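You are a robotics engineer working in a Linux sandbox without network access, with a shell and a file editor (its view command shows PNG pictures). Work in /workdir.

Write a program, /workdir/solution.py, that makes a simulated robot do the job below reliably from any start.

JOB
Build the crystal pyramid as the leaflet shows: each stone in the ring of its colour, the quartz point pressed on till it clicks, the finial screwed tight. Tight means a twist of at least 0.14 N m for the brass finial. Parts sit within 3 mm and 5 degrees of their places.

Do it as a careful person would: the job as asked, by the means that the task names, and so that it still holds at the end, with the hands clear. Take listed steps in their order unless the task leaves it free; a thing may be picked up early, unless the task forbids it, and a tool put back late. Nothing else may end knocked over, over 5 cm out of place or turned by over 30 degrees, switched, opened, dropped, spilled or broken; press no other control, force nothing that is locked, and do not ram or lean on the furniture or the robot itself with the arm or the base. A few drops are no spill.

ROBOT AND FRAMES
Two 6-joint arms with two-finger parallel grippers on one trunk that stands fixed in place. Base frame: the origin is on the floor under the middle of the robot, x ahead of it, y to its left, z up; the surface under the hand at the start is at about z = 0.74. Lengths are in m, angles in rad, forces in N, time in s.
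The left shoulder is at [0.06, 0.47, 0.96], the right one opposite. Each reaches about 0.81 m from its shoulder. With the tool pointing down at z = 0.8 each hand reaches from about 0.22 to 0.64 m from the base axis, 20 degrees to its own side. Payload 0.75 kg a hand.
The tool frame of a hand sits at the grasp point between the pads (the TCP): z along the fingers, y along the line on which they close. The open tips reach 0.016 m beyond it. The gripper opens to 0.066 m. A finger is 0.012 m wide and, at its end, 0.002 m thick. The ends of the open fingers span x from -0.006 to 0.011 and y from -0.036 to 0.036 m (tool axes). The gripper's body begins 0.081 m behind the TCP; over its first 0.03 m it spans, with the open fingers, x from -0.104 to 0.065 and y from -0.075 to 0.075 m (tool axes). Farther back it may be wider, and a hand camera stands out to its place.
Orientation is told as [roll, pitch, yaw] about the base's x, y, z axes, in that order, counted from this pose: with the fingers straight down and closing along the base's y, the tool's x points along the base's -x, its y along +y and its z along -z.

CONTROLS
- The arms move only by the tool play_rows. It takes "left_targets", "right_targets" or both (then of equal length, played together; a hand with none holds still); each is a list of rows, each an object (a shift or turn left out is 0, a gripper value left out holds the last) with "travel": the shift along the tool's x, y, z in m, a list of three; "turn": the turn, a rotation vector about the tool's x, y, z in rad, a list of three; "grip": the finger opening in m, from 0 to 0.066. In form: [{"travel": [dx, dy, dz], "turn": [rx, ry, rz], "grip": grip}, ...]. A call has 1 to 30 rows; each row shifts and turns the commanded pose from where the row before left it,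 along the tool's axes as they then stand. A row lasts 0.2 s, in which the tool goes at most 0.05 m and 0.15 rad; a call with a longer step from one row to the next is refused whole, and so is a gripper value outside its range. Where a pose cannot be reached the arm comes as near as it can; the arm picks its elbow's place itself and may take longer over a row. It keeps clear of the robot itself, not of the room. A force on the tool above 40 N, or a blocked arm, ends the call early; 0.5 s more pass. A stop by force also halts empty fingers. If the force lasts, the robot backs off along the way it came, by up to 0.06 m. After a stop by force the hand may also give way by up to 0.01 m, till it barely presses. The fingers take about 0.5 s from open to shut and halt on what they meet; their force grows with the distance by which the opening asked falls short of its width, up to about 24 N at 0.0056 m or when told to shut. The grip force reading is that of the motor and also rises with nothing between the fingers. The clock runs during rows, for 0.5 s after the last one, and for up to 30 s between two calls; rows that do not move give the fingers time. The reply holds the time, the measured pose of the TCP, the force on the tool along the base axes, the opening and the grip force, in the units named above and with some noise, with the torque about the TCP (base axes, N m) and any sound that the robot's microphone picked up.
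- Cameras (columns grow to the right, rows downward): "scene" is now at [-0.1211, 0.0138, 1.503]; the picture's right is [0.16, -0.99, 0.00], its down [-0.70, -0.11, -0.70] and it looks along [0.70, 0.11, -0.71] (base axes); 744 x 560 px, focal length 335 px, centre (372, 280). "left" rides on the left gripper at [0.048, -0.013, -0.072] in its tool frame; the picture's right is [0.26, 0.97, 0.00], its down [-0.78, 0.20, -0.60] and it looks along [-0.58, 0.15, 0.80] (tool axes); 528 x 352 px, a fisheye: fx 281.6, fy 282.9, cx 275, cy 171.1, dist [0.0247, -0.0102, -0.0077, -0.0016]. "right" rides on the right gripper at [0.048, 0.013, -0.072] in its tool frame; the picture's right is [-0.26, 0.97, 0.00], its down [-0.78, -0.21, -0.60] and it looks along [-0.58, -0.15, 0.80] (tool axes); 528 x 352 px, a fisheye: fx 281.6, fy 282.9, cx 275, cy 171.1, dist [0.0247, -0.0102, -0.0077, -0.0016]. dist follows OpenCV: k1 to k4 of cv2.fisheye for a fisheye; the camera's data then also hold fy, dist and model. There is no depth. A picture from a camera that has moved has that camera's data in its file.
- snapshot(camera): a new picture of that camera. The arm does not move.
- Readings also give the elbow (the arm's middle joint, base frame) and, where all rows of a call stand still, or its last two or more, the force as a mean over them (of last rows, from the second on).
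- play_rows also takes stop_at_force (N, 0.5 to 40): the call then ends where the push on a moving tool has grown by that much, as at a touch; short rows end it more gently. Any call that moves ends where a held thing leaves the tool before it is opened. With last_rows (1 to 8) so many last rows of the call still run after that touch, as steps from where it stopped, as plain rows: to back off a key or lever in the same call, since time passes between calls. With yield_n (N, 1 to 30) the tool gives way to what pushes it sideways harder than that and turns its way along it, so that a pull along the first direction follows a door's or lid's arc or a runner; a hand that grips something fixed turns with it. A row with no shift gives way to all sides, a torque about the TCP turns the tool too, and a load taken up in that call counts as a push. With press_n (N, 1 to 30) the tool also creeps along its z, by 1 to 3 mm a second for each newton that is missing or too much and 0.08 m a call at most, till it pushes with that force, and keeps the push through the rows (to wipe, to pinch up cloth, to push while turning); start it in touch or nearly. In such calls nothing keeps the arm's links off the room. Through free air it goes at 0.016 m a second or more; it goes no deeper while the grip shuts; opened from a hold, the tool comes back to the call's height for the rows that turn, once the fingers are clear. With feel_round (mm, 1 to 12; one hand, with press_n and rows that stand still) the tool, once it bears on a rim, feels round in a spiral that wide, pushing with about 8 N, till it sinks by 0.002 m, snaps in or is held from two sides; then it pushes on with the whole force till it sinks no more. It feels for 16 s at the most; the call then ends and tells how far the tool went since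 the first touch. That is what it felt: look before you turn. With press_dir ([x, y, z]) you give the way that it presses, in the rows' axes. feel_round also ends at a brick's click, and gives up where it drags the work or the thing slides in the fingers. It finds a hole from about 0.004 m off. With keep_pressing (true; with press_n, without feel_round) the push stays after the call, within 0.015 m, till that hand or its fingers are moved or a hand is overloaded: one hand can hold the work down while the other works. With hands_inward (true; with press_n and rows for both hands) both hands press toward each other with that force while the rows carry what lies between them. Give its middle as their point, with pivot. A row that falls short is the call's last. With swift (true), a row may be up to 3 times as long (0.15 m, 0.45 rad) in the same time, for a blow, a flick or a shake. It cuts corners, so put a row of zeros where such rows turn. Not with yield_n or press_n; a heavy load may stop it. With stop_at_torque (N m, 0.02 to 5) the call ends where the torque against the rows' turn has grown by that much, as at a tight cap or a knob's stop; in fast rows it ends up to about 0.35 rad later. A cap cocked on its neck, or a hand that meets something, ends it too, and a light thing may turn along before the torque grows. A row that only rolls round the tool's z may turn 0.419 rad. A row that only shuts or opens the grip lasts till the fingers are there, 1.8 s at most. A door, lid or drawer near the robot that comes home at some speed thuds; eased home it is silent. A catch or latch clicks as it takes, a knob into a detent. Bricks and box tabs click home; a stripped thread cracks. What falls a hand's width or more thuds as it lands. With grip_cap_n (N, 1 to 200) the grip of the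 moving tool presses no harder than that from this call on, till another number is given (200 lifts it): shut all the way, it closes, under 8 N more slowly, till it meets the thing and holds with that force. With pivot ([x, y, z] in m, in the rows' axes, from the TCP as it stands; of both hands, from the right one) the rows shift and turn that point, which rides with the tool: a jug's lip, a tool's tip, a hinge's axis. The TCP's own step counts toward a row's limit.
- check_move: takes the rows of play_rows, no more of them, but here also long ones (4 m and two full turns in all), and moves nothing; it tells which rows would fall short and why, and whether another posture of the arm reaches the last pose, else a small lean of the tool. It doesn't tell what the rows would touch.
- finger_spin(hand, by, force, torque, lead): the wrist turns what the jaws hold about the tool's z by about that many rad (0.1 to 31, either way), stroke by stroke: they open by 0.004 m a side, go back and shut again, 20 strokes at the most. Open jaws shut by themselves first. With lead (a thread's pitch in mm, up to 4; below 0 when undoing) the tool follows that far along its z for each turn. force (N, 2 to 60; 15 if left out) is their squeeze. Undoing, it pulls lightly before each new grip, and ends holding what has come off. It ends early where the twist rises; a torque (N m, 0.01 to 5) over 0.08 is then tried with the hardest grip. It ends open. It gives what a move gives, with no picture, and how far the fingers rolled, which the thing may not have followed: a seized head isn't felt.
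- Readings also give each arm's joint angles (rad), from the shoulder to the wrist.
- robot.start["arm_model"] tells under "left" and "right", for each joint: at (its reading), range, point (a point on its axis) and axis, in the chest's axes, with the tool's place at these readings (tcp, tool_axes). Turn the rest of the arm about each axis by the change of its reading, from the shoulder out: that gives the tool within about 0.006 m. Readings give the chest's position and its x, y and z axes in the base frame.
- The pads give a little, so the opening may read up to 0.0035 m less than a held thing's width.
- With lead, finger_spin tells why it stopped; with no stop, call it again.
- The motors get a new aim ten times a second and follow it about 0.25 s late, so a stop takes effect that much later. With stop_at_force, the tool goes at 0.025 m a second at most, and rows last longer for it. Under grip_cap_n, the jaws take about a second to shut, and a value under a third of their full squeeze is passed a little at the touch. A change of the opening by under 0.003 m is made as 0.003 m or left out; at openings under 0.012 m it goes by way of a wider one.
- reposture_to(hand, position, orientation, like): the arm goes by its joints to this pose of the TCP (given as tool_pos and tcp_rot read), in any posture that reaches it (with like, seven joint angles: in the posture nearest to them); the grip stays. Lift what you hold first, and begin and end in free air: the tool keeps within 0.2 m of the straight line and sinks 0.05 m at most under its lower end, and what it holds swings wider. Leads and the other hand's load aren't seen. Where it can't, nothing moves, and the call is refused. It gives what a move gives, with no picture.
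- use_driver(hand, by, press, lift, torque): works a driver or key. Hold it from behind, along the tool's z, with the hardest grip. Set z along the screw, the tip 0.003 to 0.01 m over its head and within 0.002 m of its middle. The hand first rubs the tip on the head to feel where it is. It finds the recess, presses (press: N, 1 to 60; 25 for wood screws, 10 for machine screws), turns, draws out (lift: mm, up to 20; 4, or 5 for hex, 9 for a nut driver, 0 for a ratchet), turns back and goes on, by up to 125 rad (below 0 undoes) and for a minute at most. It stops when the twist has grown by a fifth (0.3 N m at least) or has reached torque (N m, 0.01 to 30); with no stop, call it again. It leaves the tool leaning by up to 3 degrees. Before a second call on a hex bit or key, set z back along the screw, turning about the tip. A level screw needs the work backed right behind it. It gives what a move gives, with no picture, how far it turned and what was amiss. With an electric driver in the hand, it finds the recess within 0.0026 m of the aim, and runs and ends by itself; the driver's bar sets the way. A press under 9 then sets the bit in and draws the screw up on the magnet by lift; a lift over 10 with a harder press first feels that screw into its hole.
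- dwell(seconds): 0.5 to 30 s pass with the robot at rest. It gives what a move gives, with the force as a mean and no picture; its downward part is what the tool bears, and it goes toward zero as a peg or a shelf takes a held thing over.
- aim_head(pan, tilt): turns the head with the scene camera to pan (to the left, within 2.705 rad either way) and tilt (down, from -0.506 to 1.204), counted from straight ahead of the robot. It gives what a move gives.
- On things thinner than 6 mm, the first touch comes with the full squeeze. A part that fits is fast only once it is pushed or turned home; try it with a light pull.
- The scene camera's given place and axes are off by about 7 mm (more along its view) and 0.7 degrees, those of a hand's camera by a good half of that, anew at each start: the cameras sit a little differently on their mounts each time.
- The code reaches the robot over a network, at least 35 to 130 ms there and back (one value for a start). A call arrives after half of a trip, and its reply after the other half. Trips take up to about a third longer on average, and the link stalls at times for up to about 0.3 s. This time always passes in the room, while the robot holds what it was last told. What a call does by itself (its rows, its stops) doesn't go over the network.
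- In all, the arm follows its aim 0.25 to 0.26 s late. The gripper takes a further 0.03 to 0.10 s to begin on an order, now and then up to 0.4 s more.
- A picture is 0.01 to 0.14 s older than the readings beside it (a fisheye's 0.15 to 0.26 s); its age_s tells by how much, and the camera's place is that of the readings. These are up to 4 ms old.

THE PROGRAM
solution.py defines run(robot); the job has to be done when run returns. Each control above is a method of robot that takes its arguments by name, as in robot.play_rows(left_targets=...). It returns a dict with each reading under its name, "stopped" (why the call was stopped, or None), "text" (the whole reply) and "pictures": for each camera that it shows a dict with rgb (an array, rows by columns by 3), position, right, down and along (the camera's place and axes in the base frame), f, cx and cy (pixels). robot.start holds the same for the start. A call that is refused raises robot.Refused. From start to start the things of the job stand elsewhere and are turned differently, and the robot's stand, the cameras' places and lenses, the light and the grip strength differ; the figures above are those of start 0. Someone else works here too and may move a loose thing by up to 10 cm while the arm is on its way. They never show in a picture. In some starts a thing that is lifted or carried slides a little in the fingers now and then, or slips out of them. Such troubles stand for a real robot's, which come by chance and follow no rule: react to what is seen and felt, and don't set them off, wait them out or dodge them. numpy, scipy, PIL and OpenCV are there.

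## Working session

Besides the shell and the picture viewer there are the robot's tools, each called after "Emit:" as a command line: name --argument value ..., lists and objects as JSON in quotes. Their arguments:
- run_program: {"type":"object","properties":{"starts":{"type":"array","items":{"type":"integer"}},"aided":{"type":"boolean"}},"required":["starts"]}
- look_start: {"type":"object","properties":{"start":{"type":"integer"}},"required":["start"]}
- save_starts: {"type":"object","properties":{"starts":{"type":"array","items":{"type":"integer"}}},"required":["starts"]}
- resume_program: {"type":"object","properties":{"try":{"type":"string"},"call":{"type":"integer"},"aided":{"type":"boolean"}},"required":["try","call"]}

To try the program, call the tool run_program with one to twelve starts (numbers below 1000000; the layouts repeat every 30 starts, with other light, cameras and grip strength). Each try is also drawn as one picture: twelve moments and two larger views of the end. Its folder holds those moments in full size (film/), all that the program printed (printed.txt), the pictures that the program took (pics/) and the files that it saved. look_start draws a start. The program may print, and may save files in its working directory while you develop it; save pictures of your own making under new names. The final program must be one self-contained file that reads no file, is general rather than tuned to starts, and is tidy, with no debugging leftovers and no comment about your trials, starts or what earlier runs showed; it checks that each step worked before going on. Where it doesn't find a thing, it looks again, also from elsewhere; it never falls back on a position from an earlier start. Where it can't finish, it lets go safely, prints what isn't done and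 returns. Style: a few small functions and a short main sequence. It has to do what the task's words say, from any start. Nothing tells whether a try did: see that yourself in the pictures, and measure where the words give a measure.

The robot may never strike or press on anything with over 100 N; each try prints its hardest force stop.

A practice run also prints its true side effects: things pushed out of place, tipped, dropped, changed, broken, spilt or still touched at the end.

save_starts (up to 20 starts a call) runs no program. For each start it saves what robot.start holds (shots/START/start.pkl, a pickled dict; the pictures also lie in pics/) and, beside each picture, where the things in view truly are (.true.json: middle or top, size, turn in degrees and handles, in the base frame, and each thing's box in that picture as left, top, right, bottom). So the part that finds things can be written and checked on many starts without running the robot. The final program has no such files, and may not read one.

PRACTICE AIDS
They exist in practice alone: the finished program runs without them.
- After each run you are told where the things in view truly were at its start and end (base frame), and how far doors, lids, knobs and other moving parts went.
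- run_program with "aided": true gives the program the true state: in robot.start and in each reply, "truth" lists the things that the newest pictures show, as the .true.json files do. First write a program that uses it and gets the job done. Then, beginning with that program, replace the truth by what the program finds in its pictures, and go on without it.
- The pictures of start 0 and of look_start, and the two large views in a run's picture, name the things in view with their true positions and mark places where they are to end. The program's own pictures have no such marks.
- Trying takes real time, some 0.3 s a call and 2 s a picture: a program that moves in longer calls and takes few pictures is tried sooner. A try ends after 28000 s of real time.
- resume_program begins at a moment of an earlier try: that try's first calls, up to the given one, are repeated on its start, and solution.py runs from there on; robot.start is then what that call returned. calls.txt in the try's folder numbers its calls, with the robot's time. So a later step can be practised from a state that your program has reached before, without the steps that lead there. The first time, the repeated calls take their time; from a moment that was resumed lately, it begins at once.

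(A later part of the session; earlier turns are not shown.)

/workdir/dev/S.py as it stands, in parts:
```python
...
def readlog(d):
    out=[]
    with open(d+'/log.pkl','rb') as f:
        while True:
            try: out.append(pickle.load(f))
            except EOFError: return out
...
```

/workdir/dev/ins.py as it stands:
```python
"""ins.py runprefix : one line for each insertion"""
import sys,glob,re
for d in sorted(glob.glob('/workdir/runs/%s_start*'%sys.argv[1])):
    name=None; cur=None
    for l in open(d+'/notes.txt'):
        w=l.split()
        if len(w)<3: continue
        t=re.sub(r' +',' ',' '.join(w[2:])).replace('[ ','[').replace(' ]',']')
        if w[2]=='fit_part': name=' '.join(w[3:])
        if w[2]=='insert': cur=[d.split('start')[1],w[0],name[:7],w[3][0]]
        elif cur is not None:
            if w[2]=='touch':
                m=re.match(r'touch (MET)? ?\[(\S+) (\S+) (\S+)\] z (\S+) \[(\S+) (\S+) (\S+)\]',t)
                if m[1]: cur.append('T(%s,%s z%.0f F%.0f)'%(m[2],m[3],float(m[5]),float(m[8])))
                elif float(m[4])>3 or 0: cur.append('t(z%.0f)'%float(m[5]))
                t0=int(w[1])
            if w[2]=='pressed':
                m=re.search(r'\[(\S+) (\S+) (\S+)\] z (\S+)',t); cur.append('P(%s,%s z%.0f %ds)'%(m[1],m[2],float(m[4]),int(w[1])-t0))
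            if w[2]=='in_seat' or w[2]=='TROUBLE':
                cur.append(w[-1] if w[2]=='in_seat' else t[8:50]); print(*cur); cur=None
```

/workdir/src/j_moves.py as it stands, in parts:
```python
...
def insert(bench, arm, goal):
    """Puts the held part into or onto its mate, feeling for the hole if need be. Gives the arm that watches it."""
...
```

```bash
cd /workdir && cat src/b_shapes.py src/g_calib.py src/e_survey.py
```

```text
# ---------------------------------------------------------------------------------------------- shapes

class Shape:
    """A rigid thing, given in millimetres: cone frusta, and edges and colours on its flat faces."""

    def __init__(self, solids=(), marks=(), spots=(), slab=None):
        self.colours = [solid[0] for solid in solids]
        self.solids = np.array([np.r_[a, b, ra, rb] for _, a, b, ra, rb in solids]).reshape(-1, 8) * MM
        self.marks = np.concatenate([np.zeros((0, 6)), *marks]) * MM
        self.rims = np.concatenate([np.zeros((0, 6)), *map(rim_edges, self.solids)])
        self.skin = np.concatenate([np.zeros((0, 3)), *map(skin_points, self.solids)])
        self.spots = [(colour, np.array(place) * MM) for colour, place in spots]
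        self.blocks = [] if slab is None else [box_planes(*slab[:4], 0, slab[4]) * (1, 1, 1, MM)]
        if slab is not None:
            self.skin = np.r_[self.skin, block_points(*np.array(slab) * MM)]
        if not spots:
            self.spots = [(colour, place) for colour, solid in zip(self.colours, self.solids) for place in core_points(solid)]

    def hides(self, eye, rays, margin):
        return meets_solids(self.solids, eye, rays, margin) | meets_blocks(self.blocks, eye, rays)


def lathe(colour, profile, at=(0, 0)):
    """Frusta through a list of (height, radius)."""
    return [(colour, (*at[:2], z0), (*at[:2], z1), r0, r1) for (z0, r0), (z1, r1) in zip(profile, profile[1:]) if z1 > z0]


def dome(height, radius, start=0.0):
    return [(height + radius * np.sin(a), radius * np.cos(a)) for a in np.arange(start, np.pi / 2 + 0.01, np.pi / 12)]


def circle(centre, radius, count=20):
    """Edge samples: rows of place and direction."""
    around = ring(1.0, count)
    return np.c_[centre + radius * around, np.cross((0, 0, 1), around)]


def polygon(corners, count=24):
    steps = np.linspace(0.04, 0.96, count)[:, None]
    return np.concatenate([np.c_[a + steps * (b - a), np.tile(unit(b - a), (count, 1))]
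                           for a, b in zip(np.array(corners, float), np.roll(corners, -1, 0))])


def axes_of(solid):
    axis = unit(solid[3:6] - solid[:3])
    across = unit(np.cross(axis, (0, 1, 0) if abs(axis[2]) > 0.9 else (0, 0, 1)))
    return np.array([across, np.cross(axis, across), axis])


def rim_edges(solid):
    axes = axes_of(solid)
    rims = [(end, circle(0, radius, int(radius / 0.0003) + 1)) for end, radius in ((solid[:3], solid[6]), (solid[3:6], solid[7]))]
    return np.concatenate([np.c_[end + rim[:, :3] @ axes, rim[:, 3:] @ axes] for end, rim in rims])


def sections(solid, spacing):
    count = int(norm(solid[3:6] - solid[:3]) / spacing) + 1
    for share in (np.arange(count) + 0.5) / count:
        yield solid[:3] + share * (solid[3:6] - solid[:3]), solid[6] + share * (solid[7] - solid[6])


def skin_points(solid):
    return np.concatenate([middle + ring(radius, 5 + int(radius / 0.0015)) @ axes_of(solid) for middle, radius in sections(solid, 0.005)])


def core_points(solid):
    return np.concatenate([middle + ring(0.7 * radius, int(radius / 0.002)) @ axes_of(solid) if radius > 0.007 else middle[None]
                           for middle, radius in sections(solid, 0.012)])


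def slab_points(x0, x1, y0, y1, top, spacing=0.007):
    xs, ys = np.meshgrid(*[np.linspace(a, b, int((b - a) / spacing) + 2) for a, b in ((x0, x1), (y0, y1))])
    return np.c_[xs.ravel(), ys.ravel(), np.full(xs.size, top)]


def block_points(x0, x1, y0, y1, top):
    lid = slab_points(x0, x1, y0, y1, top)
    rim = lid[np.isin(lid[:, 0], (x0, x1)) | np.isin(lid[:, 1], (y0, y1))]
    return np.concatenate([lid] + [rim * (1, 1, share) for share in (0.1, 0.4, 0.7)])


def meets_solids(solids, eye, rays, margin=0.0):
    """Tells which of the stretches from eye to eye + ray pass through a frustum."""
    span = solids[:, 3:6] - solids[:, :3]
    length, axis, start = norm(span, axis=1), unit(span), eye - solids[:, :3]
    slope = (solids[:, 7] - solids[:, 6]) / length
    height, rise = (start * axis).sum(1), rays @ axis.T + 1e-12
    radius = solids[:, 6] + slope * height + margin
    a = (rays * rays).sum(1)[:, None] - rise ** 2 * (1 + slope ** 2)
    b = rays @ start.T - rise * (height + slope * radius)
    c = (start * start).sum(1) - height ** 2 - radius ** 2
    ends = (-margin - height) / rise, (length + margin - height) / rise
    first, last = np.maximum(np.minimum(*ends), 0), np.minimum(np.maximum(*ends), 1)
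    nearest = np.clip(-b / (a + 1e-15), first, last)
    inside = np.min([(a * t + 2 * b) * t + c for t in (first, last, nearest)], 0) < 0
    return (inside & (first < last)).any(1)


def side_edges(solid, eye):
    """The two lines along which a frustum's outline runs, seen from the eye."""
    axes, span = axes_of(solid), solid[3:6] - solid[:3]
    x, y, z = axes @ (eye - solid[:3])
    touch = (solid[6] + (solid[7] - solid[6]) / norm(span) * z) / max(np.hypot(x, y), 1e-9)
    if abs(touch) >= 1:
        return np.zeros((0, 6))
    angles = np.arctan2(y, x) + np.array([1, -1]) * np.arccos(touch)
    out = np.c_[np.cos(angles), np.sin(angles)] @ axes[:2]
    return np.concatenate([np.c_[middle + radius * out, unit(span + (solid[7] - solid[6]) * out)]
                           for middle, radius in sections(solid, 0.002)])


def box_planes(x0, x1, y0, y1, z0, z1):
    """A box as rows of outward normal and offset, in millimetres."""
    return np.c_[np.r_[-np.eye(3), np.eye(3)], [-x0, -y0, -z0, x1, y1, z1]]


def box_edges(box):
    """Points along the edges of a box that is given in millimetres."""
    points = np.array(list(itertools.product(*(np.linspace(*box[k:k + 2], 7) for k in (0, 2, 4)))))
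    return points[((points == box[::2]) | (points == box[1::2])).sum(1) >= 2] * MM


HAND_BOXES = [(-21, 21, -76, 76, -112, -81), (-32, 36, -40, 40, -260, -94), (20, 50, -17, 17, -92, -81), (-106, -20, -30, 30, -150, -100)]
FINGER_BOXES = [(-8, 12, -22, 22, -5, 17), (-20, 28, -40, 40, -81, -25)]
CAMERA_BOX = (-8, 8, -8, 8, -18, -3)
MOUNTS = {1: frame((0.0483, -0.0128, -0.0724), (-0.544, -0.4186, 1.2642)),
          -1: frame((0.0483, 0.0128, -0.0724), (-0.4487, -0.5822, 1.759))}
HAND_EDGES = np.concatenate([*map(box_edges, HAND_BOXES), *(carry(mount, box_edges(CAMERA_BOX))[::3] for mount in MOUNTS.values())])


def hand_blocks(opening, side=1):
    """The left (1) or right (-1) hand as convex blocks in the tool frame; the first four are the fingers."""
    blocks = []
    for finger in (1, -1):
        inner = (0, -1, -0.1, -1.3)
        wedge = [inner, (-1, 0, 0.365, 7.4), (1, 0, 0.39, 11.6), (0, 1, 0.47, 10.4), *box_planes(-25, 30, -1, 26, -81, 17)]
        knuckle = [inner, (1, 0, 0.9, 0), *box_planes(-20, 30.5, 0, 26, -81, -24)]
        for planes in (np.array(wedge, float), np.array(knuckle, float)):
            planes[:, 3] += planes[:, 1] * opening / 2 / MM
            blocks.append(planes * (1, finger, 1, 1))
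    camera = box_planes(*CAMERA_BOX)[:, :3] @ MOUNTS[side][:3, :3].T
    blocks += [*(box_planes(*box) for box in HAND_BOXES), np.c_[camera, box_planes(*CAMERA_BOX)[:, 3] + camera @ MOUNTS[side][:3, 3] / MM]]
    return [planes * (1, 1, 1, MM) / norm(planes[:, :3], axis=1, keepdims=True) for planes in blocks]


def meets_blocks(blocks, eye, rays, margin=0.0):
    """Tells which of the stretches from eye to eye + ray pass through a convex block."""
    met = np.zeros(len(rays), bool)
    for planes in blocks:
        rate = rays @ planes[:, :3].T + 1e-12
        crossing = (planes[:, 3] + margin - planes[:, :3] @ eye) / rate
        met |= np.where(rate < 0, crossing, 0).max(1).clip(0) < np.where(rate > 0, crossing, 1).min(1).clip(None, 1)
    return met


def gaps_to_blocks(blocks, points):
    return np.min([(points @ planes[:, :3].T - planes[:, 3]).max(1) for planes in blocks], 0)


HAND = Shape()
HAND.blocks, HAND.skin = hand_blocks(0.02), np.concatenate([HAND_EDGES, *map(box_edges, FINGER_BOXES)])


# ---------------------------------------------------------------------------------------------- calibration

# Three straight edges of a finger, in millimetres, y counted from its pad.
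FINGER_EDGES = np.array([[(-1.12, -0.14, 16.85), (-21.76, 5.61, -40.06)], [(4.76, -0.15, 16.8), (-1.12, -0.14, 16.85)],
                         [(17.63, 21.29, -27.52), (7.69, -0.2, 22.19)]])


def find_mount(arm, pictures):
    """The camera's true place on the hand, from the outline of the open fingers."""
    steps = np.linspace(0.08, 0.92, 16)[:, None]
    edges = [np.c_[(a + steps * (b - a) + (0, OPEN / 2 / MM, 0)) * (1, side, 1), np.tile(unit(b - a) * (side, 1, side), (16, 1))]
             for a, b in FINGER_EDGES for side in (1, -1)]
    fingers, blend = Shape(marks=edges), copy.copy(pictures[0])
    blend.pose, blend.fingers, blend.light = MOUNTS[arm.side], [], np.mean([picture.light for picture in pictures], 0)
    points, _, normals, _ = outline(blend, fingers, np.eye(4), ())
    shifts = np.stack(np.meshgrid(*[np.arange(-0.016, 0.0161, 0.0016)] * 3), -1).reshape(-1, 3)
    pixels, bright = blend.project(points + shifts[:, None]), np.log(blend.light.mean(2) + 0.05)
    scores = (sample(bright, pixels + 4 * normals) - sample(bright, pixels - 4 * normals)).mean(1)
    pose, quality, _ = fit([blend], fingers, frame(shifts[scores.argmax()]), [0.005] * 3 + [0.0045] * 3, radii=(5, 3, 2, 2, 2))
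    if quality < 0.5:
        raise Trouble('the fingers do not show in the hand camera')
    return inv(pose) @ MOUNTS[arm.side]


def views_of(arm, target, heights):
    """Tool poses at some heights whose camera shows the target clear of the fingers, the easiest first."""
    poses, sight = [], arm.mount[:3, :3] @ unit(np.array([0, -0.28, 1]))
    for swing, tilt, lean, height in itertools.product((-1.1, -0.6, 0, 0.6, 1.1), (0, 0.25, 0.5, 0.75), (-0.25, 0, 0.25), heights):
        pose = pointing(arm.bearing(target) + swing, tilt) @ frame(turn=(lean, 0, 0))
        eye, ray = carry(pose, arm.mount[:3, 3]), pose[:3, :3] @ sight
        pose[:3, 3] = target - eye + ray * (height + eye[2] - target[2]) / ray[2]
        if arm.slack(pose) > 0.1 and pose[0, 3] > 0.26:
            poses.append((abs(swing) + abs(tilt - 0.25) + 2 * abs(lean) + 0.2 / arm.slack(pose), pose))
    return [pose for _, pose in sorted(poses, key=lambda pair: pair[0])]


def most_unlike(arm, poses, count):
    """Some of the poses, as unlike each other in their joint angles as can be."""
    joints, chosen = np.array([arm.joints_for(pose) * (1, 1, 1, 1, 1, 0.5) for pose in poses]), [0][:len(poses)]
    while len(chosen) < min(count, len(poses)):
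        chosen.append(int(norm(joints[:, None] - joints[chosen], axis=2).min(1).argmax()))
    return [poses[k] for k in sorted(chosen, key=lambda k: joints[k, 5])]


def find_plinth(picture, guess, others=(), reach=0.09):
    """The plinth's pose as one hand picture shows it, with the share of its edges found and their information."""
    survey = Survey([picture], guess[:2, 3] - 0.13 - reach, guess[:2, 3] + 0.13 + reach)
    _, pose = next(survey.search(PLINTH, [yawed(heading(guess[:, 0]) + turn) for turn in np.arange(-0.24, 0.25, 0.06)]))
    return fit([picture], PLINTH, pose, [0.03] * 3 + [0.1] * 3, others, radii=(10, 8, 6, 4, 3, 2, 2))


def solve_offsets(arms, sightings, plinths):
    """Sets each arm's joint offsets, base, tool and lens so that they explain all sightings, and gives the plinth poses.

    A sighting is (arm, joint angles, number of the plinth pose, plinth in the camera, information matrix).
    """
    whiteners = [inv(np.linalg.cholesky(inv(information) + np.diag([0.0003] * 3 + [0.0018] * 3) ** 2)) for *_, information in sightings]
    own_spreads = [0.04] * 6 + [0.0015, 0.0015, 0.001] + [0.001, 0.001, 0.002, 0.003, 0.003]
    spreads = np.r_[own_spreads, own_spreads, np.tile([0.02, 0.02, 0.05], len(plinths))]
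    centre = np.concatenate([np.zeros(28)] + [np.r_[pose[:2, 3], heading(pose[:, 0])] for pose in plinths])

    def adopt(numbers):
        for arm, own in zip(arms, numbers[:28].reshape(2, 14)):
            arm.offsets, arm.base, arm.tool = own[:6], frame(own[6:9]), frame((*own[9:11], 0), (*own[12:], 0))
            arm.lens = frame(own[11] * unit(PAD[:3, 3] - arm.mount[:3, 3])) @ arm.mount
        return [yawed(yaw, (x, y, TABLE)) for x, y, yaw in numbers[28:].reshape(-1, 3)]

    def misses(numbers):
        placed = adopt(numbers)
        errors = [screw(inv(arm.pose_at(joints) @ arm.lens @ seen) @ placed[k]) for arm, joints, k, seen, _ in sightings]
        return np.concatenate([w @ e for w, e in zip(whiteners, errors)] + [(numbers - centre) / spreads])

    rough = least_squares(misses, centre, x_scale=spreads, max_nfev=3).x
    return adopt(least_squares(misses, rough, x_scale=spreads, loss='soft_l1', f_scale=2, max_nfev=5).x)


class Survey:
    """The colours that several pictures show over a patch of the table, layer by layer."""
    CELL = 0.002

    def __init__(self, pictures, low, high, known=()):
        counts = np.ceil((np.array(high) - low) / self.CELL / 4).astype(int)
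        self.grid = low + self.CELL * np.indices(4 * counts).transpose(1, 2, 0)
        self.coarse = self.grid[::4, ::4] + 1.5 * self.CELL
        self.views, self.layers = [(picture, self.cover(picture, known)) for picture in pictures], {}

    @staticmethod
    def cover(picture, known):
        """The pixels of a picture that neither the fingers nor a known thing hide."""
        free = picture.clear_pixels()
        if len(known):
            sizes = 0.005 * picture.focal[0] / norm(known - picture.pose[:3, 3], axis=1)
            for (u, v), size in zip(picture.project(known).round().astype(int).tolist(), np.ceil(sizes).astype(int).tolist()):
                cv2.circle(free, (u, v), size, 0, -1)
        return free

    def layer(self, level, names):
        """At one height, the mean likeness to some colour classes, and where anything was seen."""
        if (level, names) not in self.layers:
            points = np.dstack([self.coarse, np.full(self.coarse.shape[:2], TABLE + 0.005 * level)])
            total = np.zeros(self.grid.shape, 'f4')
            for picture, free in self.views:
                where = np.dstack([picture.project(points), 1 / norm(points - picture.pose[:3, 3], axis=2)]).astype('f4')
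                u, v, nearness = cv2.split(cv2.resize(where, None, fx=4, fy=4))
                total += cv2.remap(np.dstack([picture.like(names) * free, free]), u, v, cv2.INTER_LINEAR) * nearness[..., None]
            self.layers[level, names] = total / (total[..., 1:] + 1)
        return self.layers[level, names]

    def gather(self, probes, doubt):
        """For each cell, the mean likeness at probes (classes, place) set about it; unseen ones count against it by the doubt."""
        sums = np.zeros(self.grid.shape, 'f4')
        for names, place in probes:
            shifts = [round(x / self.CELL) for x in place[:2]]
            target = tuple(slice(max(-k, 0), max(n - max(k, 0), 0)) for k, n in zip(shifts, sums.shape))
            source = tuple(slice(max(k, 0), max(n + min(k, 0), 0)) for k, n in zip(shifts, sums.shape))
            sums[target] += self.layer(round(place[2] / 0.005), names)[source]
        return sums[..., 0] / (sums[..., 1] + doubt * (len(probes) - sums[..., 1]))

    def search(self, shape, stances, count=1, level=0.0):
        """The likeliest places of a thing in one of the stances, on the table or on a level above it, as pairs of score and pose."""
        best, choice = np.zeros(self.grid.shape[:2], 'f4'), np.zeros(self.grid.shape[:2], int)
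        blends, ground = ({}, ('mat', 'wood', 'walnut')) if level else (BLENDS, ('mat', 'wood'))
        stances = [raised(stance, level) for stance in stances]
        for number, stance in enumerate(stances):
            own = self.gather([(blends.get(colour, (colour,)), carry(stance, place)) for colour, place in shape.spots], 0.8)
            around = self.gather([(ground, place) for place in halo(carry(stance, shape.skin), level)], 0.3)
            score = cv2.GaussianBlur(own * (0.1 + around), (0, 0), 1)
            choice[score > best] = number
            best = np.maximum(best, score)
        for _ in range(count):
            cell = np.unravel_index(best.argmax(), best.shape)
            yield best[cell], frame((*self.grid[cell], TABLE)) @ stances[choice[cell]]
            best[norm(self.grid - self.grid[cell], axis=2) < 0.025] = 0


def halo(points, level):
    """Places on a level just clear of the footprint of some points."""
    (x0, y0), (x1, y1) = points[:, :2].min(0) - 0.012, points[:, :2].max(0) + 0.012
    places = slab_points(x0, x1, y0, y1, level)
    gaps = KDTree(points[:, :2]).query(places[:, :2])[0]
    places = places[(gaps > 0.006) & (gaps < 0.014)]
    return places[np.random.RandomState(0).permutation(len(places))[:28]]
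```

```bash
cd /workdir && python3 dev/ins.py 015 | cut -c1-170 > /tmp/ins.txt; grep -E "blue|pink|purple|green" /tmp/ins.txt | head -50; echo; grep -E "spind|post|tall|short" /tmp/ins.txt | grep "P(" | head -40
```

```text
103 380 blue st l the blue stone has slipped out of the fing
103 425 blue st l T(1.2,-0.1 z25 F6) P(-1.4,0. z17 7s) True
103 454 pink st l T(0.5,0.2 z18 F3) True
103 482 purple  l T(-0.,-3. z24 F3) P(-2.,1.8 z22 17s) T(0.9,-2.6 z22 F4) P(-2.,4.4 z15 13s) True
103 519 green s l T(-0.2,0.2 z17 F-1) True
110 385 blue st l T(-0.2,-0.4 z25 F-1) P(0.2,0.8 z16 3s) True
110 414 pink st l T(-0.6,0.5 z27 F1) P(1.7,-7.5 z18 6s) True
110 443 purple  l T(2.6,-0.1 z22 F2) P(3.6,-1. z13 18s) False
110 527 purple  l T(0.3,-0.6 z17 F3) True
110 554 green s l T(-0.2,0.1 z18 F6) True
114 336 blue st l T(0.4,-0.5 z17 F5) True
114 363 pink st l T(-0.4,-0.5 z19 F3) True
114 389 purple  l T(-0.,-0.3 z17 F-0) True
114 416 green s l T(0.4,-0.4 z17 F3) True
118 482 blue st l T(1.,-0.7 z17 F4) True
118 530 pink st l T(-0.6,-1.9 z25 F-0) P(-3.6,-4.3 z18 17s) False
118 616 pink st l T(0.,0.5 z18 F3) True
118 643 purple  l T(0.1,-0.9 z17 F4) True
118 670 green s l T(0.8,0.7 z19 F3) True
90 342 blue st l T(0.9,0.4 z19 F0) True
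90 368 pink st l T(-0.3,1.4 z20 F-4) True
90 419 purple  l T(0.3,0.2 z15 F4) True
90 468 green s l T(-0.1,0.4 z23 F-1) P(-3.4,3.7 z16 18s) True
95 399 blue st l T(-0.9,-0.1 z19 F2) True
95 425 pink st l T(-0.2,-1. z21 F-2) True
95 452 purple  l T(0.1,0.9 z26 F-1) P(-1.9,2.1 z18 17s) True
95 480 green s l T(0.1,-0.5 z20 F3) True
99 329 blue st l T(0.2,-0.4 z26 F0) P(-1.7,2.2 z17 7s) True
99 378 pink st l T(0.6,0.8 z19 F-0) True
99 405 purple  l T(0.7,-1.5 z26 F2) P(-1.9,4.3 z19 11s) True
99 432 green s l T(0.4,-0.2 z18 F5) True

103 353 tall po l T(1.4,-1.1 z25 F-2) P(2.1,-1.1 z15 4s) True
103 568 short p l T(-1.5,1.4 z20 F-4) P(0.8,-1.6 z8 18s) True
106 163 spindle l T(1.3,0. z24 F-1) P(-1.,1.5 z7 19s) True
110 664 short p l T(0.3,-0. z23 F-3) P(-2.5,3.2 z8 18s) True
114 309 tall po l T(1.4,-1.3 z25 F-2) P(-0.5,2.5 z9 19s) True
114 442 short p l T(0.3,-0.5 z26 F-2) P(0.4,2.3 z11 18s) True
114 499 short p l T(1.2,-0.6 z25 F5) P(0.1,0.4 z10 5s) True
118 404 tall po l T(0.1,-1.1 z27 F-0) P(0.7,-0.1 z10 4s) True
118 456 tall po l T(-0.5,-1.6 z26 F2) P(2.8,-4.8 z13 10s) True
118 748 short p l T(2.8,-1.8 z27 F4) P(-2.9,2.1 z10 9s) True
90 289 tall po l T(0.3,1.6 z20 F-2) P(1.5,-0.4 z7 18s) True
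90 518 short p l T(-0.7,2. z25 F0) P(-5.3,2.3 z22 17s) T(1.,-0.7 z8 F4) True
91 166 spindle l T(0.8,0.7 z25 F-1) P(-0.7,-1.3 z9 5s) True
92 334 tall po l T(1.3,0.3 z25 F1) P(-1.8,1.5 z8 18s) False
92 397 tall po l T(1.6,-3.1 z26 F2) P(7.9,8.4 z20 14s) T(2.5,-1. z11 F2) False
95 234 tall po l T(0.5,0.2 z20 F-2) P(3.2,-0.2 z9 19s) False
95 365 tall po l T(0.8,-2. z27 F-1) P(0.1,-2.2 z26 18s) T(1.2,-0.3 z11 F2) True
95 508 short p l T(0.6,-0.7 z28 F0) P(-1.4,1.2 z10 12s) True
99 212 tall po l T(2.2,-2.7 z27 F3) P(9.9,1.5 z25 12s) T(0.8,-0.3 z10 F4) True
99 245 tall po l T(1.7,-0.8 z26 F2) P(-1.1,2.9 z9 12s) True
99 488 short p l T(0.3,0.3 z22 F-2) P(0.5,-0.6 z10 19s) True
```

```bash
cd /workdir && ls runs | tail -15; grep -E "stroke|after|cap |tight|open|turned|final" runs/016*/notes.txt | grep -v " fit " | cut -c1-170 | head -70
```

```text
014_start85
014_start86
014_start87
014_start88
015_start103
015_start106
015_start110
015_start114
015_start118
015_start90
015_start91
015_start92
015_start95
015_start99
016_start114
   5  1244  stroke 0 False j6 -2.794 z 184.8 w 25.8 gf 4.6 T 0.04 [ 1.5 -0.8  2.3]
   7  1244  after roof q0.58 [-1.1 -0.3  1.8  2.4  1.2 -3.4] finial q0.87 [ 0.  -0.2 70.7] plinth yaw 3074.5
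  12  1266  stroke 1 False j6 -2.790 z 189.8 w 26.7 gf 5.4 T 0.05 [ 1.1 -0.5 -0.8]
  14  1267  after roof q0.58 [ -0.2  -1.3  -0.9 -11.7   2.7 -16.4] finial q0.80 [-0.2 -0.3 71.1] plinth yaw 3073.9
  19  1288  stroke 2 False j6 -2.796 z 184.6 w 25.5 gf 6.1 T 0.04 [ 0.7 -1.4  1.5]
  21  1289  after roof q0.57 [-0.7 -0.3  1.   1.1  0.4 -2.9] finial q0.87 [-0.1 -0.2 69.4] plinth yaw 3075.0
  26  1314  stroke 3 False j6 -2.792 z 188.1 w 26.4 gf 7.0 T 0.01 [-1.2  2.1  3.2]
  28  1315  after roof q0.57 [  0.1  -1.1  -0.8 -11.9  -1.7 -14.9] finial q0.82 [-0.2 -0.2 69.3] plinth yaw 3072.6
  33  1336  stroke 4 False j6 -2.794 z 186.9 w 26.7 gf 6.9 T 0.01 [0.1 0.7 5.4]
  35  1337  after roof q0.58 [ -0.2  -1.4  -0.6 -12.1   3.9 -20.4] finial q0.84 [-0.2 -0.2 68.5] plinth yaw 3075.0
  40  1361  stroke 5 False j6 -2.787 z 184.9 w 26.4 gf 5.8 T 0.01 [0.2 1.3 4. ]
  42  1362  after roof q0.57 [ -0.1  -1.2  -0.9 -13.    4.5 -21.1] finial q0.81 [-0.2 -0.3 67.8] plinth yaw 3073.0
  47  1384  stroke 6 False j6 -2.792 z 184.8 w 26.1 gf 7.0 T 0.09 [-0.8  1.3  5.9]
  49  1386  after roof q0.58 [ -0.3  -1.3  -0.5 -12.8   5.1 -22.2] finial q0.79 [-0.1 -0.2 66.7] plinth yaw 3074.4
  53  1402  stroke 7 True j6 1.366 z 181.8 w 26.4 gf 5.3 T -0.02 [-0.8  1.  -0.8]
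  55  1403  after roof q0.62 [-0.2 -0.9  0.3 -6.3 -0.  13. ] finial q0.89 [ 0.1  0.1 66.1] plinth yaw 3071.8
  57  1407  cap 6 j6 2.005 z 192.1 w 26.4 gf 7.2 T -0.03 [ 1.  -0.2 -0.6]
  66  1413  tight roof q0.65 [   0.2   -0.7    1.2    0.2   18.7 -127.6] finial q0.85 [ 0.2  0.1 66.3] plinth yaw 3072.2
  68  1415  open roof q0.62 [-0.3 -0.6  0.3 -4.4 -4.3 -0.2] finial q0.76 [ 0.1  0.1 66.3] plinth yaw 3070.8
  75  1422  turned back roof q0.58 [-0.6 -0.5  0.1 -0.8 -4.3 -1.3] finial q0.81 [ 0.1  0.1 66.2] plinth yaw 3069.5
  77  1425  cap 10 j6 2.000 z 183.2 w 26.4 gf 8.9 T -0.04 [ 1.  -0.5  4.5]
  86  1432  tight roof q0.64 [  1.7  -2.2   0.6  -1.8  -3.9 -83.5] finial q0.78 [ 0.   0.1 66.1] plinth yaw 3070.0
  88  1433  open roof q0.61 [-0.2 -0.3  0.8 -3.9 -2.1 -5.9] finial q0.83 [ 0.2  0.  66.3] plinth yaw 3072.9
  95  1439  turned back roof q0.57 [-0.4 -0.8  0.  -5.5 -4.9 -2. ] finial q0.71 [ 0.1 -0.  66.4] plinth yaw 3072.3
  97  1442  cap 15 j6 2.005 z 189.0 w 26.4 gf 12.8 T -0.02 [ 2.1 -2.7 -0.2]
 106  1448  tight roof q0.64 [  -0.7   -1.4    0.8    0.3    8.6 -155. ] finial q0.80 [ 0.1  0.  66.8] plinth yaw 3069.5
 108  1450  open roof q0.62 [-0.9 -0.8  0.3 -8.6 -2.1 -1.9] finial q0.80 [ 0.2 -0.1 66.6] plinth yaw 3070.5
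 115  1456  turned back roof q0.62 [-0.4 -1.1  0.  -3.  -2.6 -2.2] finial q0.75 [ 0.2  0.1 66.2] plinth yaw 3074.0
 117  1458  cap 200 j6 2.002 z 185.1 w 25.8 gf 32.8 T 0.03 [ 0.5 -1.2  5.7]
 130  1468  tight roof q0.63 [  -0.    -1.9    0.1   -1.    -1.6 -142.8] finial q0.67 [-0.   0.1 66.6] plinth yaw 3069.4
 132  1469  open roof q0.61 [ 0.2 -1.4  0.1 -5.4 -2.9  1.4] finial q0.83 [ 0.2  0.  66.3] plinth yaw 3071.8
 139  1475  turned back roof q0.63 [-0.5 -0.8  0.4 -9.5 -3.7  9.5] finial q0.79 [ 0.1 -0.  66.4] plinth yaw 3072.1
 149  1501  final [ 0.1  0.1  1.3  1.3 -2.   1.8] 0.7 [ 0.1 -0.1 66.2]
```

```bash
cd /workdir && grep -E "start|stroke|  back j6|grip j6| back j6" runs/016*/notes.txt | grep -v " fit " | cut -c1-120 | head -32; python3 - <<'E'
import sys; sys.path.insert(0,'dev')
from S import *
L=readlog('runs/016_start114')
for n,name,kw,d in L[3:22]:
    if name=='play_rows':
        rows=kw['left_targets']; tr=np.array([r['travel'] for r in rows]); print(n,len(rows),tr[:,2].sum()*1e3,tr[0]*1e3,np.array(d['left_tool_pos'])*1e3,d['stopped'],round(d['t'],1))
E
```

```text
   2  1233  start j6 1.818 z 194.4 w 25.8 gf 33.2 T -0.02 [0.7 0.6 2.6]
   3  1234  grip j6 1.819 z 193.9 w 26.4 gf 8.5 T -0.05 [-0.3  0.2  5.1]
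   5  1244  stroke 0 False j6 -2.794 z 184.8 w 25.8 gf 4.6 T 0.04 [ 1.5 -0.8  2.3]
   9  1255  back j6 2.794 z 190.5 w 37.8 gf 0.1 T -0.01 [ 0.4  0.  -0.7]
  10  1256  grip j6 2.797 z 190.7 w 26.7 gf 5.2 T 0.00 [ 0.5 -0.9 -0.8]
  12  1266  stroke 1 False j6 -2.790 z 189.8 w 26.7 gf 5.4 T 0.05 [ 1.1 -0.5 -0.8]
  16  1277  back j6 2.799 z 195.2 w 37.8 gf 0.1 T 0.00 [-1.9  1.6 -0.5]
  17  1279  grip j6 2.804 z 195.3 w 26.7 gf 6.6 T 0.00 [-2.3  2.5  0.1]
  19  1288  stroke 2 False j6 -2.796 z 184.6 w 25.5 gf 6.1 T 0.04 [ 0.7 -1.4  1.5]
  23  1299  back j6 2.794 z 193.8 w 37.5 gf 0.2 T 0.01 [ 0.   0.2 -1.2]
  24  1301  grip j6 2.795 z 194.0 w 26.4 gf 6.9 T 0.00 [0.6 0.1 0. ]
  26  1314  stroke 3 False j6 -2.792 z 188.1 w 26.4 gf 7.0 T 0.01 [-1.2  2.1  3.2]
  30  1325  back j6 2.794 z 193.5 w 38.4 gf 0.1 T 0.00 [-0.1 -0.1 -1.2]
  31  1327  grip j6 2.800 z 193.6 w 26.7 gf 7.0 T -0.02 [ 1.7 -2.2 -0.4]
  33  1336  stroke 4 False j6 -2.794 z 186.9 w 26.7 gf 6.9 T 0.01 [0.1 0.7 5.4]
  37  1347  back j6 2.795 z 192.8 w 37.8 gf 0.1 T 0.02 [ 1.5 -0.7 -0.7]
  38  1349  grip j6 2.794 z 192.7 w 26.7 gf 5.6 T 0.03 [ 2.4 -2.  -0.5]
  40  1361  stroke 5 False j6 -2.787 z 184.9 w 26.4 gf 5.8 T 0.01 [0.2 1.3 4. ]
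  44  1372  back j6 2.793 z 191.7 w 38.4 gf 0.1 T 0.03 [ 2.6 -2.5  0.6]
  45  1374  grip j6 2.793 z 192.1 w 26.1 gf 6.6 T -0.01 [ 1.7 -1.7 -0.2]
  47  1384  stroke 6 False j6 -2.792 z 184.8 w 26.1 gf 7.0 T 0.09 [-0.8  1.3  5.9]
  51  1396  back j6 2.788 z 188.8 w 38.1 gf 0.2 T 0.01 [ 0.6  0.2 -0.7]
  52  1398  grip j6 2.796 z 189.0 w 26.4 gf 6.4 T -0.03 [ 0.5 -0.6 -0.2]
  53  1402  stroke 7 True j6 1.366 z 181.8 w 26.4 gf 5.3 T -0.02 [-0.8  1.  -0.8]
  70  1418    back j6 1.701 z 194.8 w 26.4 gf 6.7 T 0.00 [-2.1  1.4  0.1]
  71  1419    back j6 1.737 z 195.0 w 26.4 gf 7.1 T -0.01 [ 1.3 -0.2  0.5]
  72  1420    back j6 1.757 z 195.0 w 26.4 gf 6.8 T 0.03 [ 1.2 -1.3 -0.2]
  73  1421    back j6 1.779 z 195.4 w 26.4 gf 6.9 T 0.01 [ 1.3 -1.8 -0.1]
  90  1436    back j6 1.699 z 182.5 w 26.4 gf 9.4 T -0.03 [ 0.2 -0.7  3.5]
  91  1437    back j6 1.721 z 182.6 w 26.4 gf 9.7 T -0.07 [-0.6  0.8  2.6]
  92  1438    back j6 1.741 z 182.6 w 26.4 gf 9.6 T -0.10 [-0.4  1.   2.1]
  93  1438    back j6 1.768 z 182.6 w 26.4 gf 9.7 T -0.13 [-0.5 -0.3  1.1]
3 1 0.0 [-0.  0.  0.] [352.  135.4 946.9] None 1234.5
4 30 8.175923301146915 [-0.74  1.7   8.18] [352.5 138.1 937.9] None 1242.3
5 3 0.0 [ 0.  0. -0.] [352.2 137.9 937.8] None 1243.5
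6 1 0.0 [0. 0. 0.] [350.6 137.9 937.5] None 1244.5
8 30 -15.541900476632286 [  3.2    3.01 -15.54] [351.1 135.5 943.2] None 1251.9
9 10 -9.992007221626409e-13 [-0.  0. -0.] [351.1 135.4 943.6] None 1254.6
10 1 -1.1102230246251565e-13 [-0.  0. -0.] [351.2 135.5 943.8] None 1256.2
11 30 3.083990343955568 [-0.55 -0.05  1.54] [352.5 135.  942.9] None 1263.6
12 11 -2.220446049250313e-13 [-0. -0. -0.] [352.7 135.  942.7] None 1266.4
13 1 0.0 [-0.  0.  0.] [352.  135.2 942.8] None 1267.3
15 30 -4.433478650048728 [ 1.53  0.35 -4.43] [351.8 134.5 948.1] None 1274.5
16 11 3.3306690738754696e-13 [0. 0. 0.] [351.9 134.3 948.2] None 1277.3
17 1 0.0 [0. 0. 0.] [351.8 134.9 948.3] None 1278.9
18 30 15.182827399845777 [-2.39 -0.86 15.18] [352.8 135.7 937.9] None 1285.5
19 11 -1.1102230246251565e-13 [-0. -0.  0.] [352.5 136.2 937.6] None 1288.3
20 1 0.0 [0. 0. 0.] [352.3 136.4 937.3] None 1289.1
```

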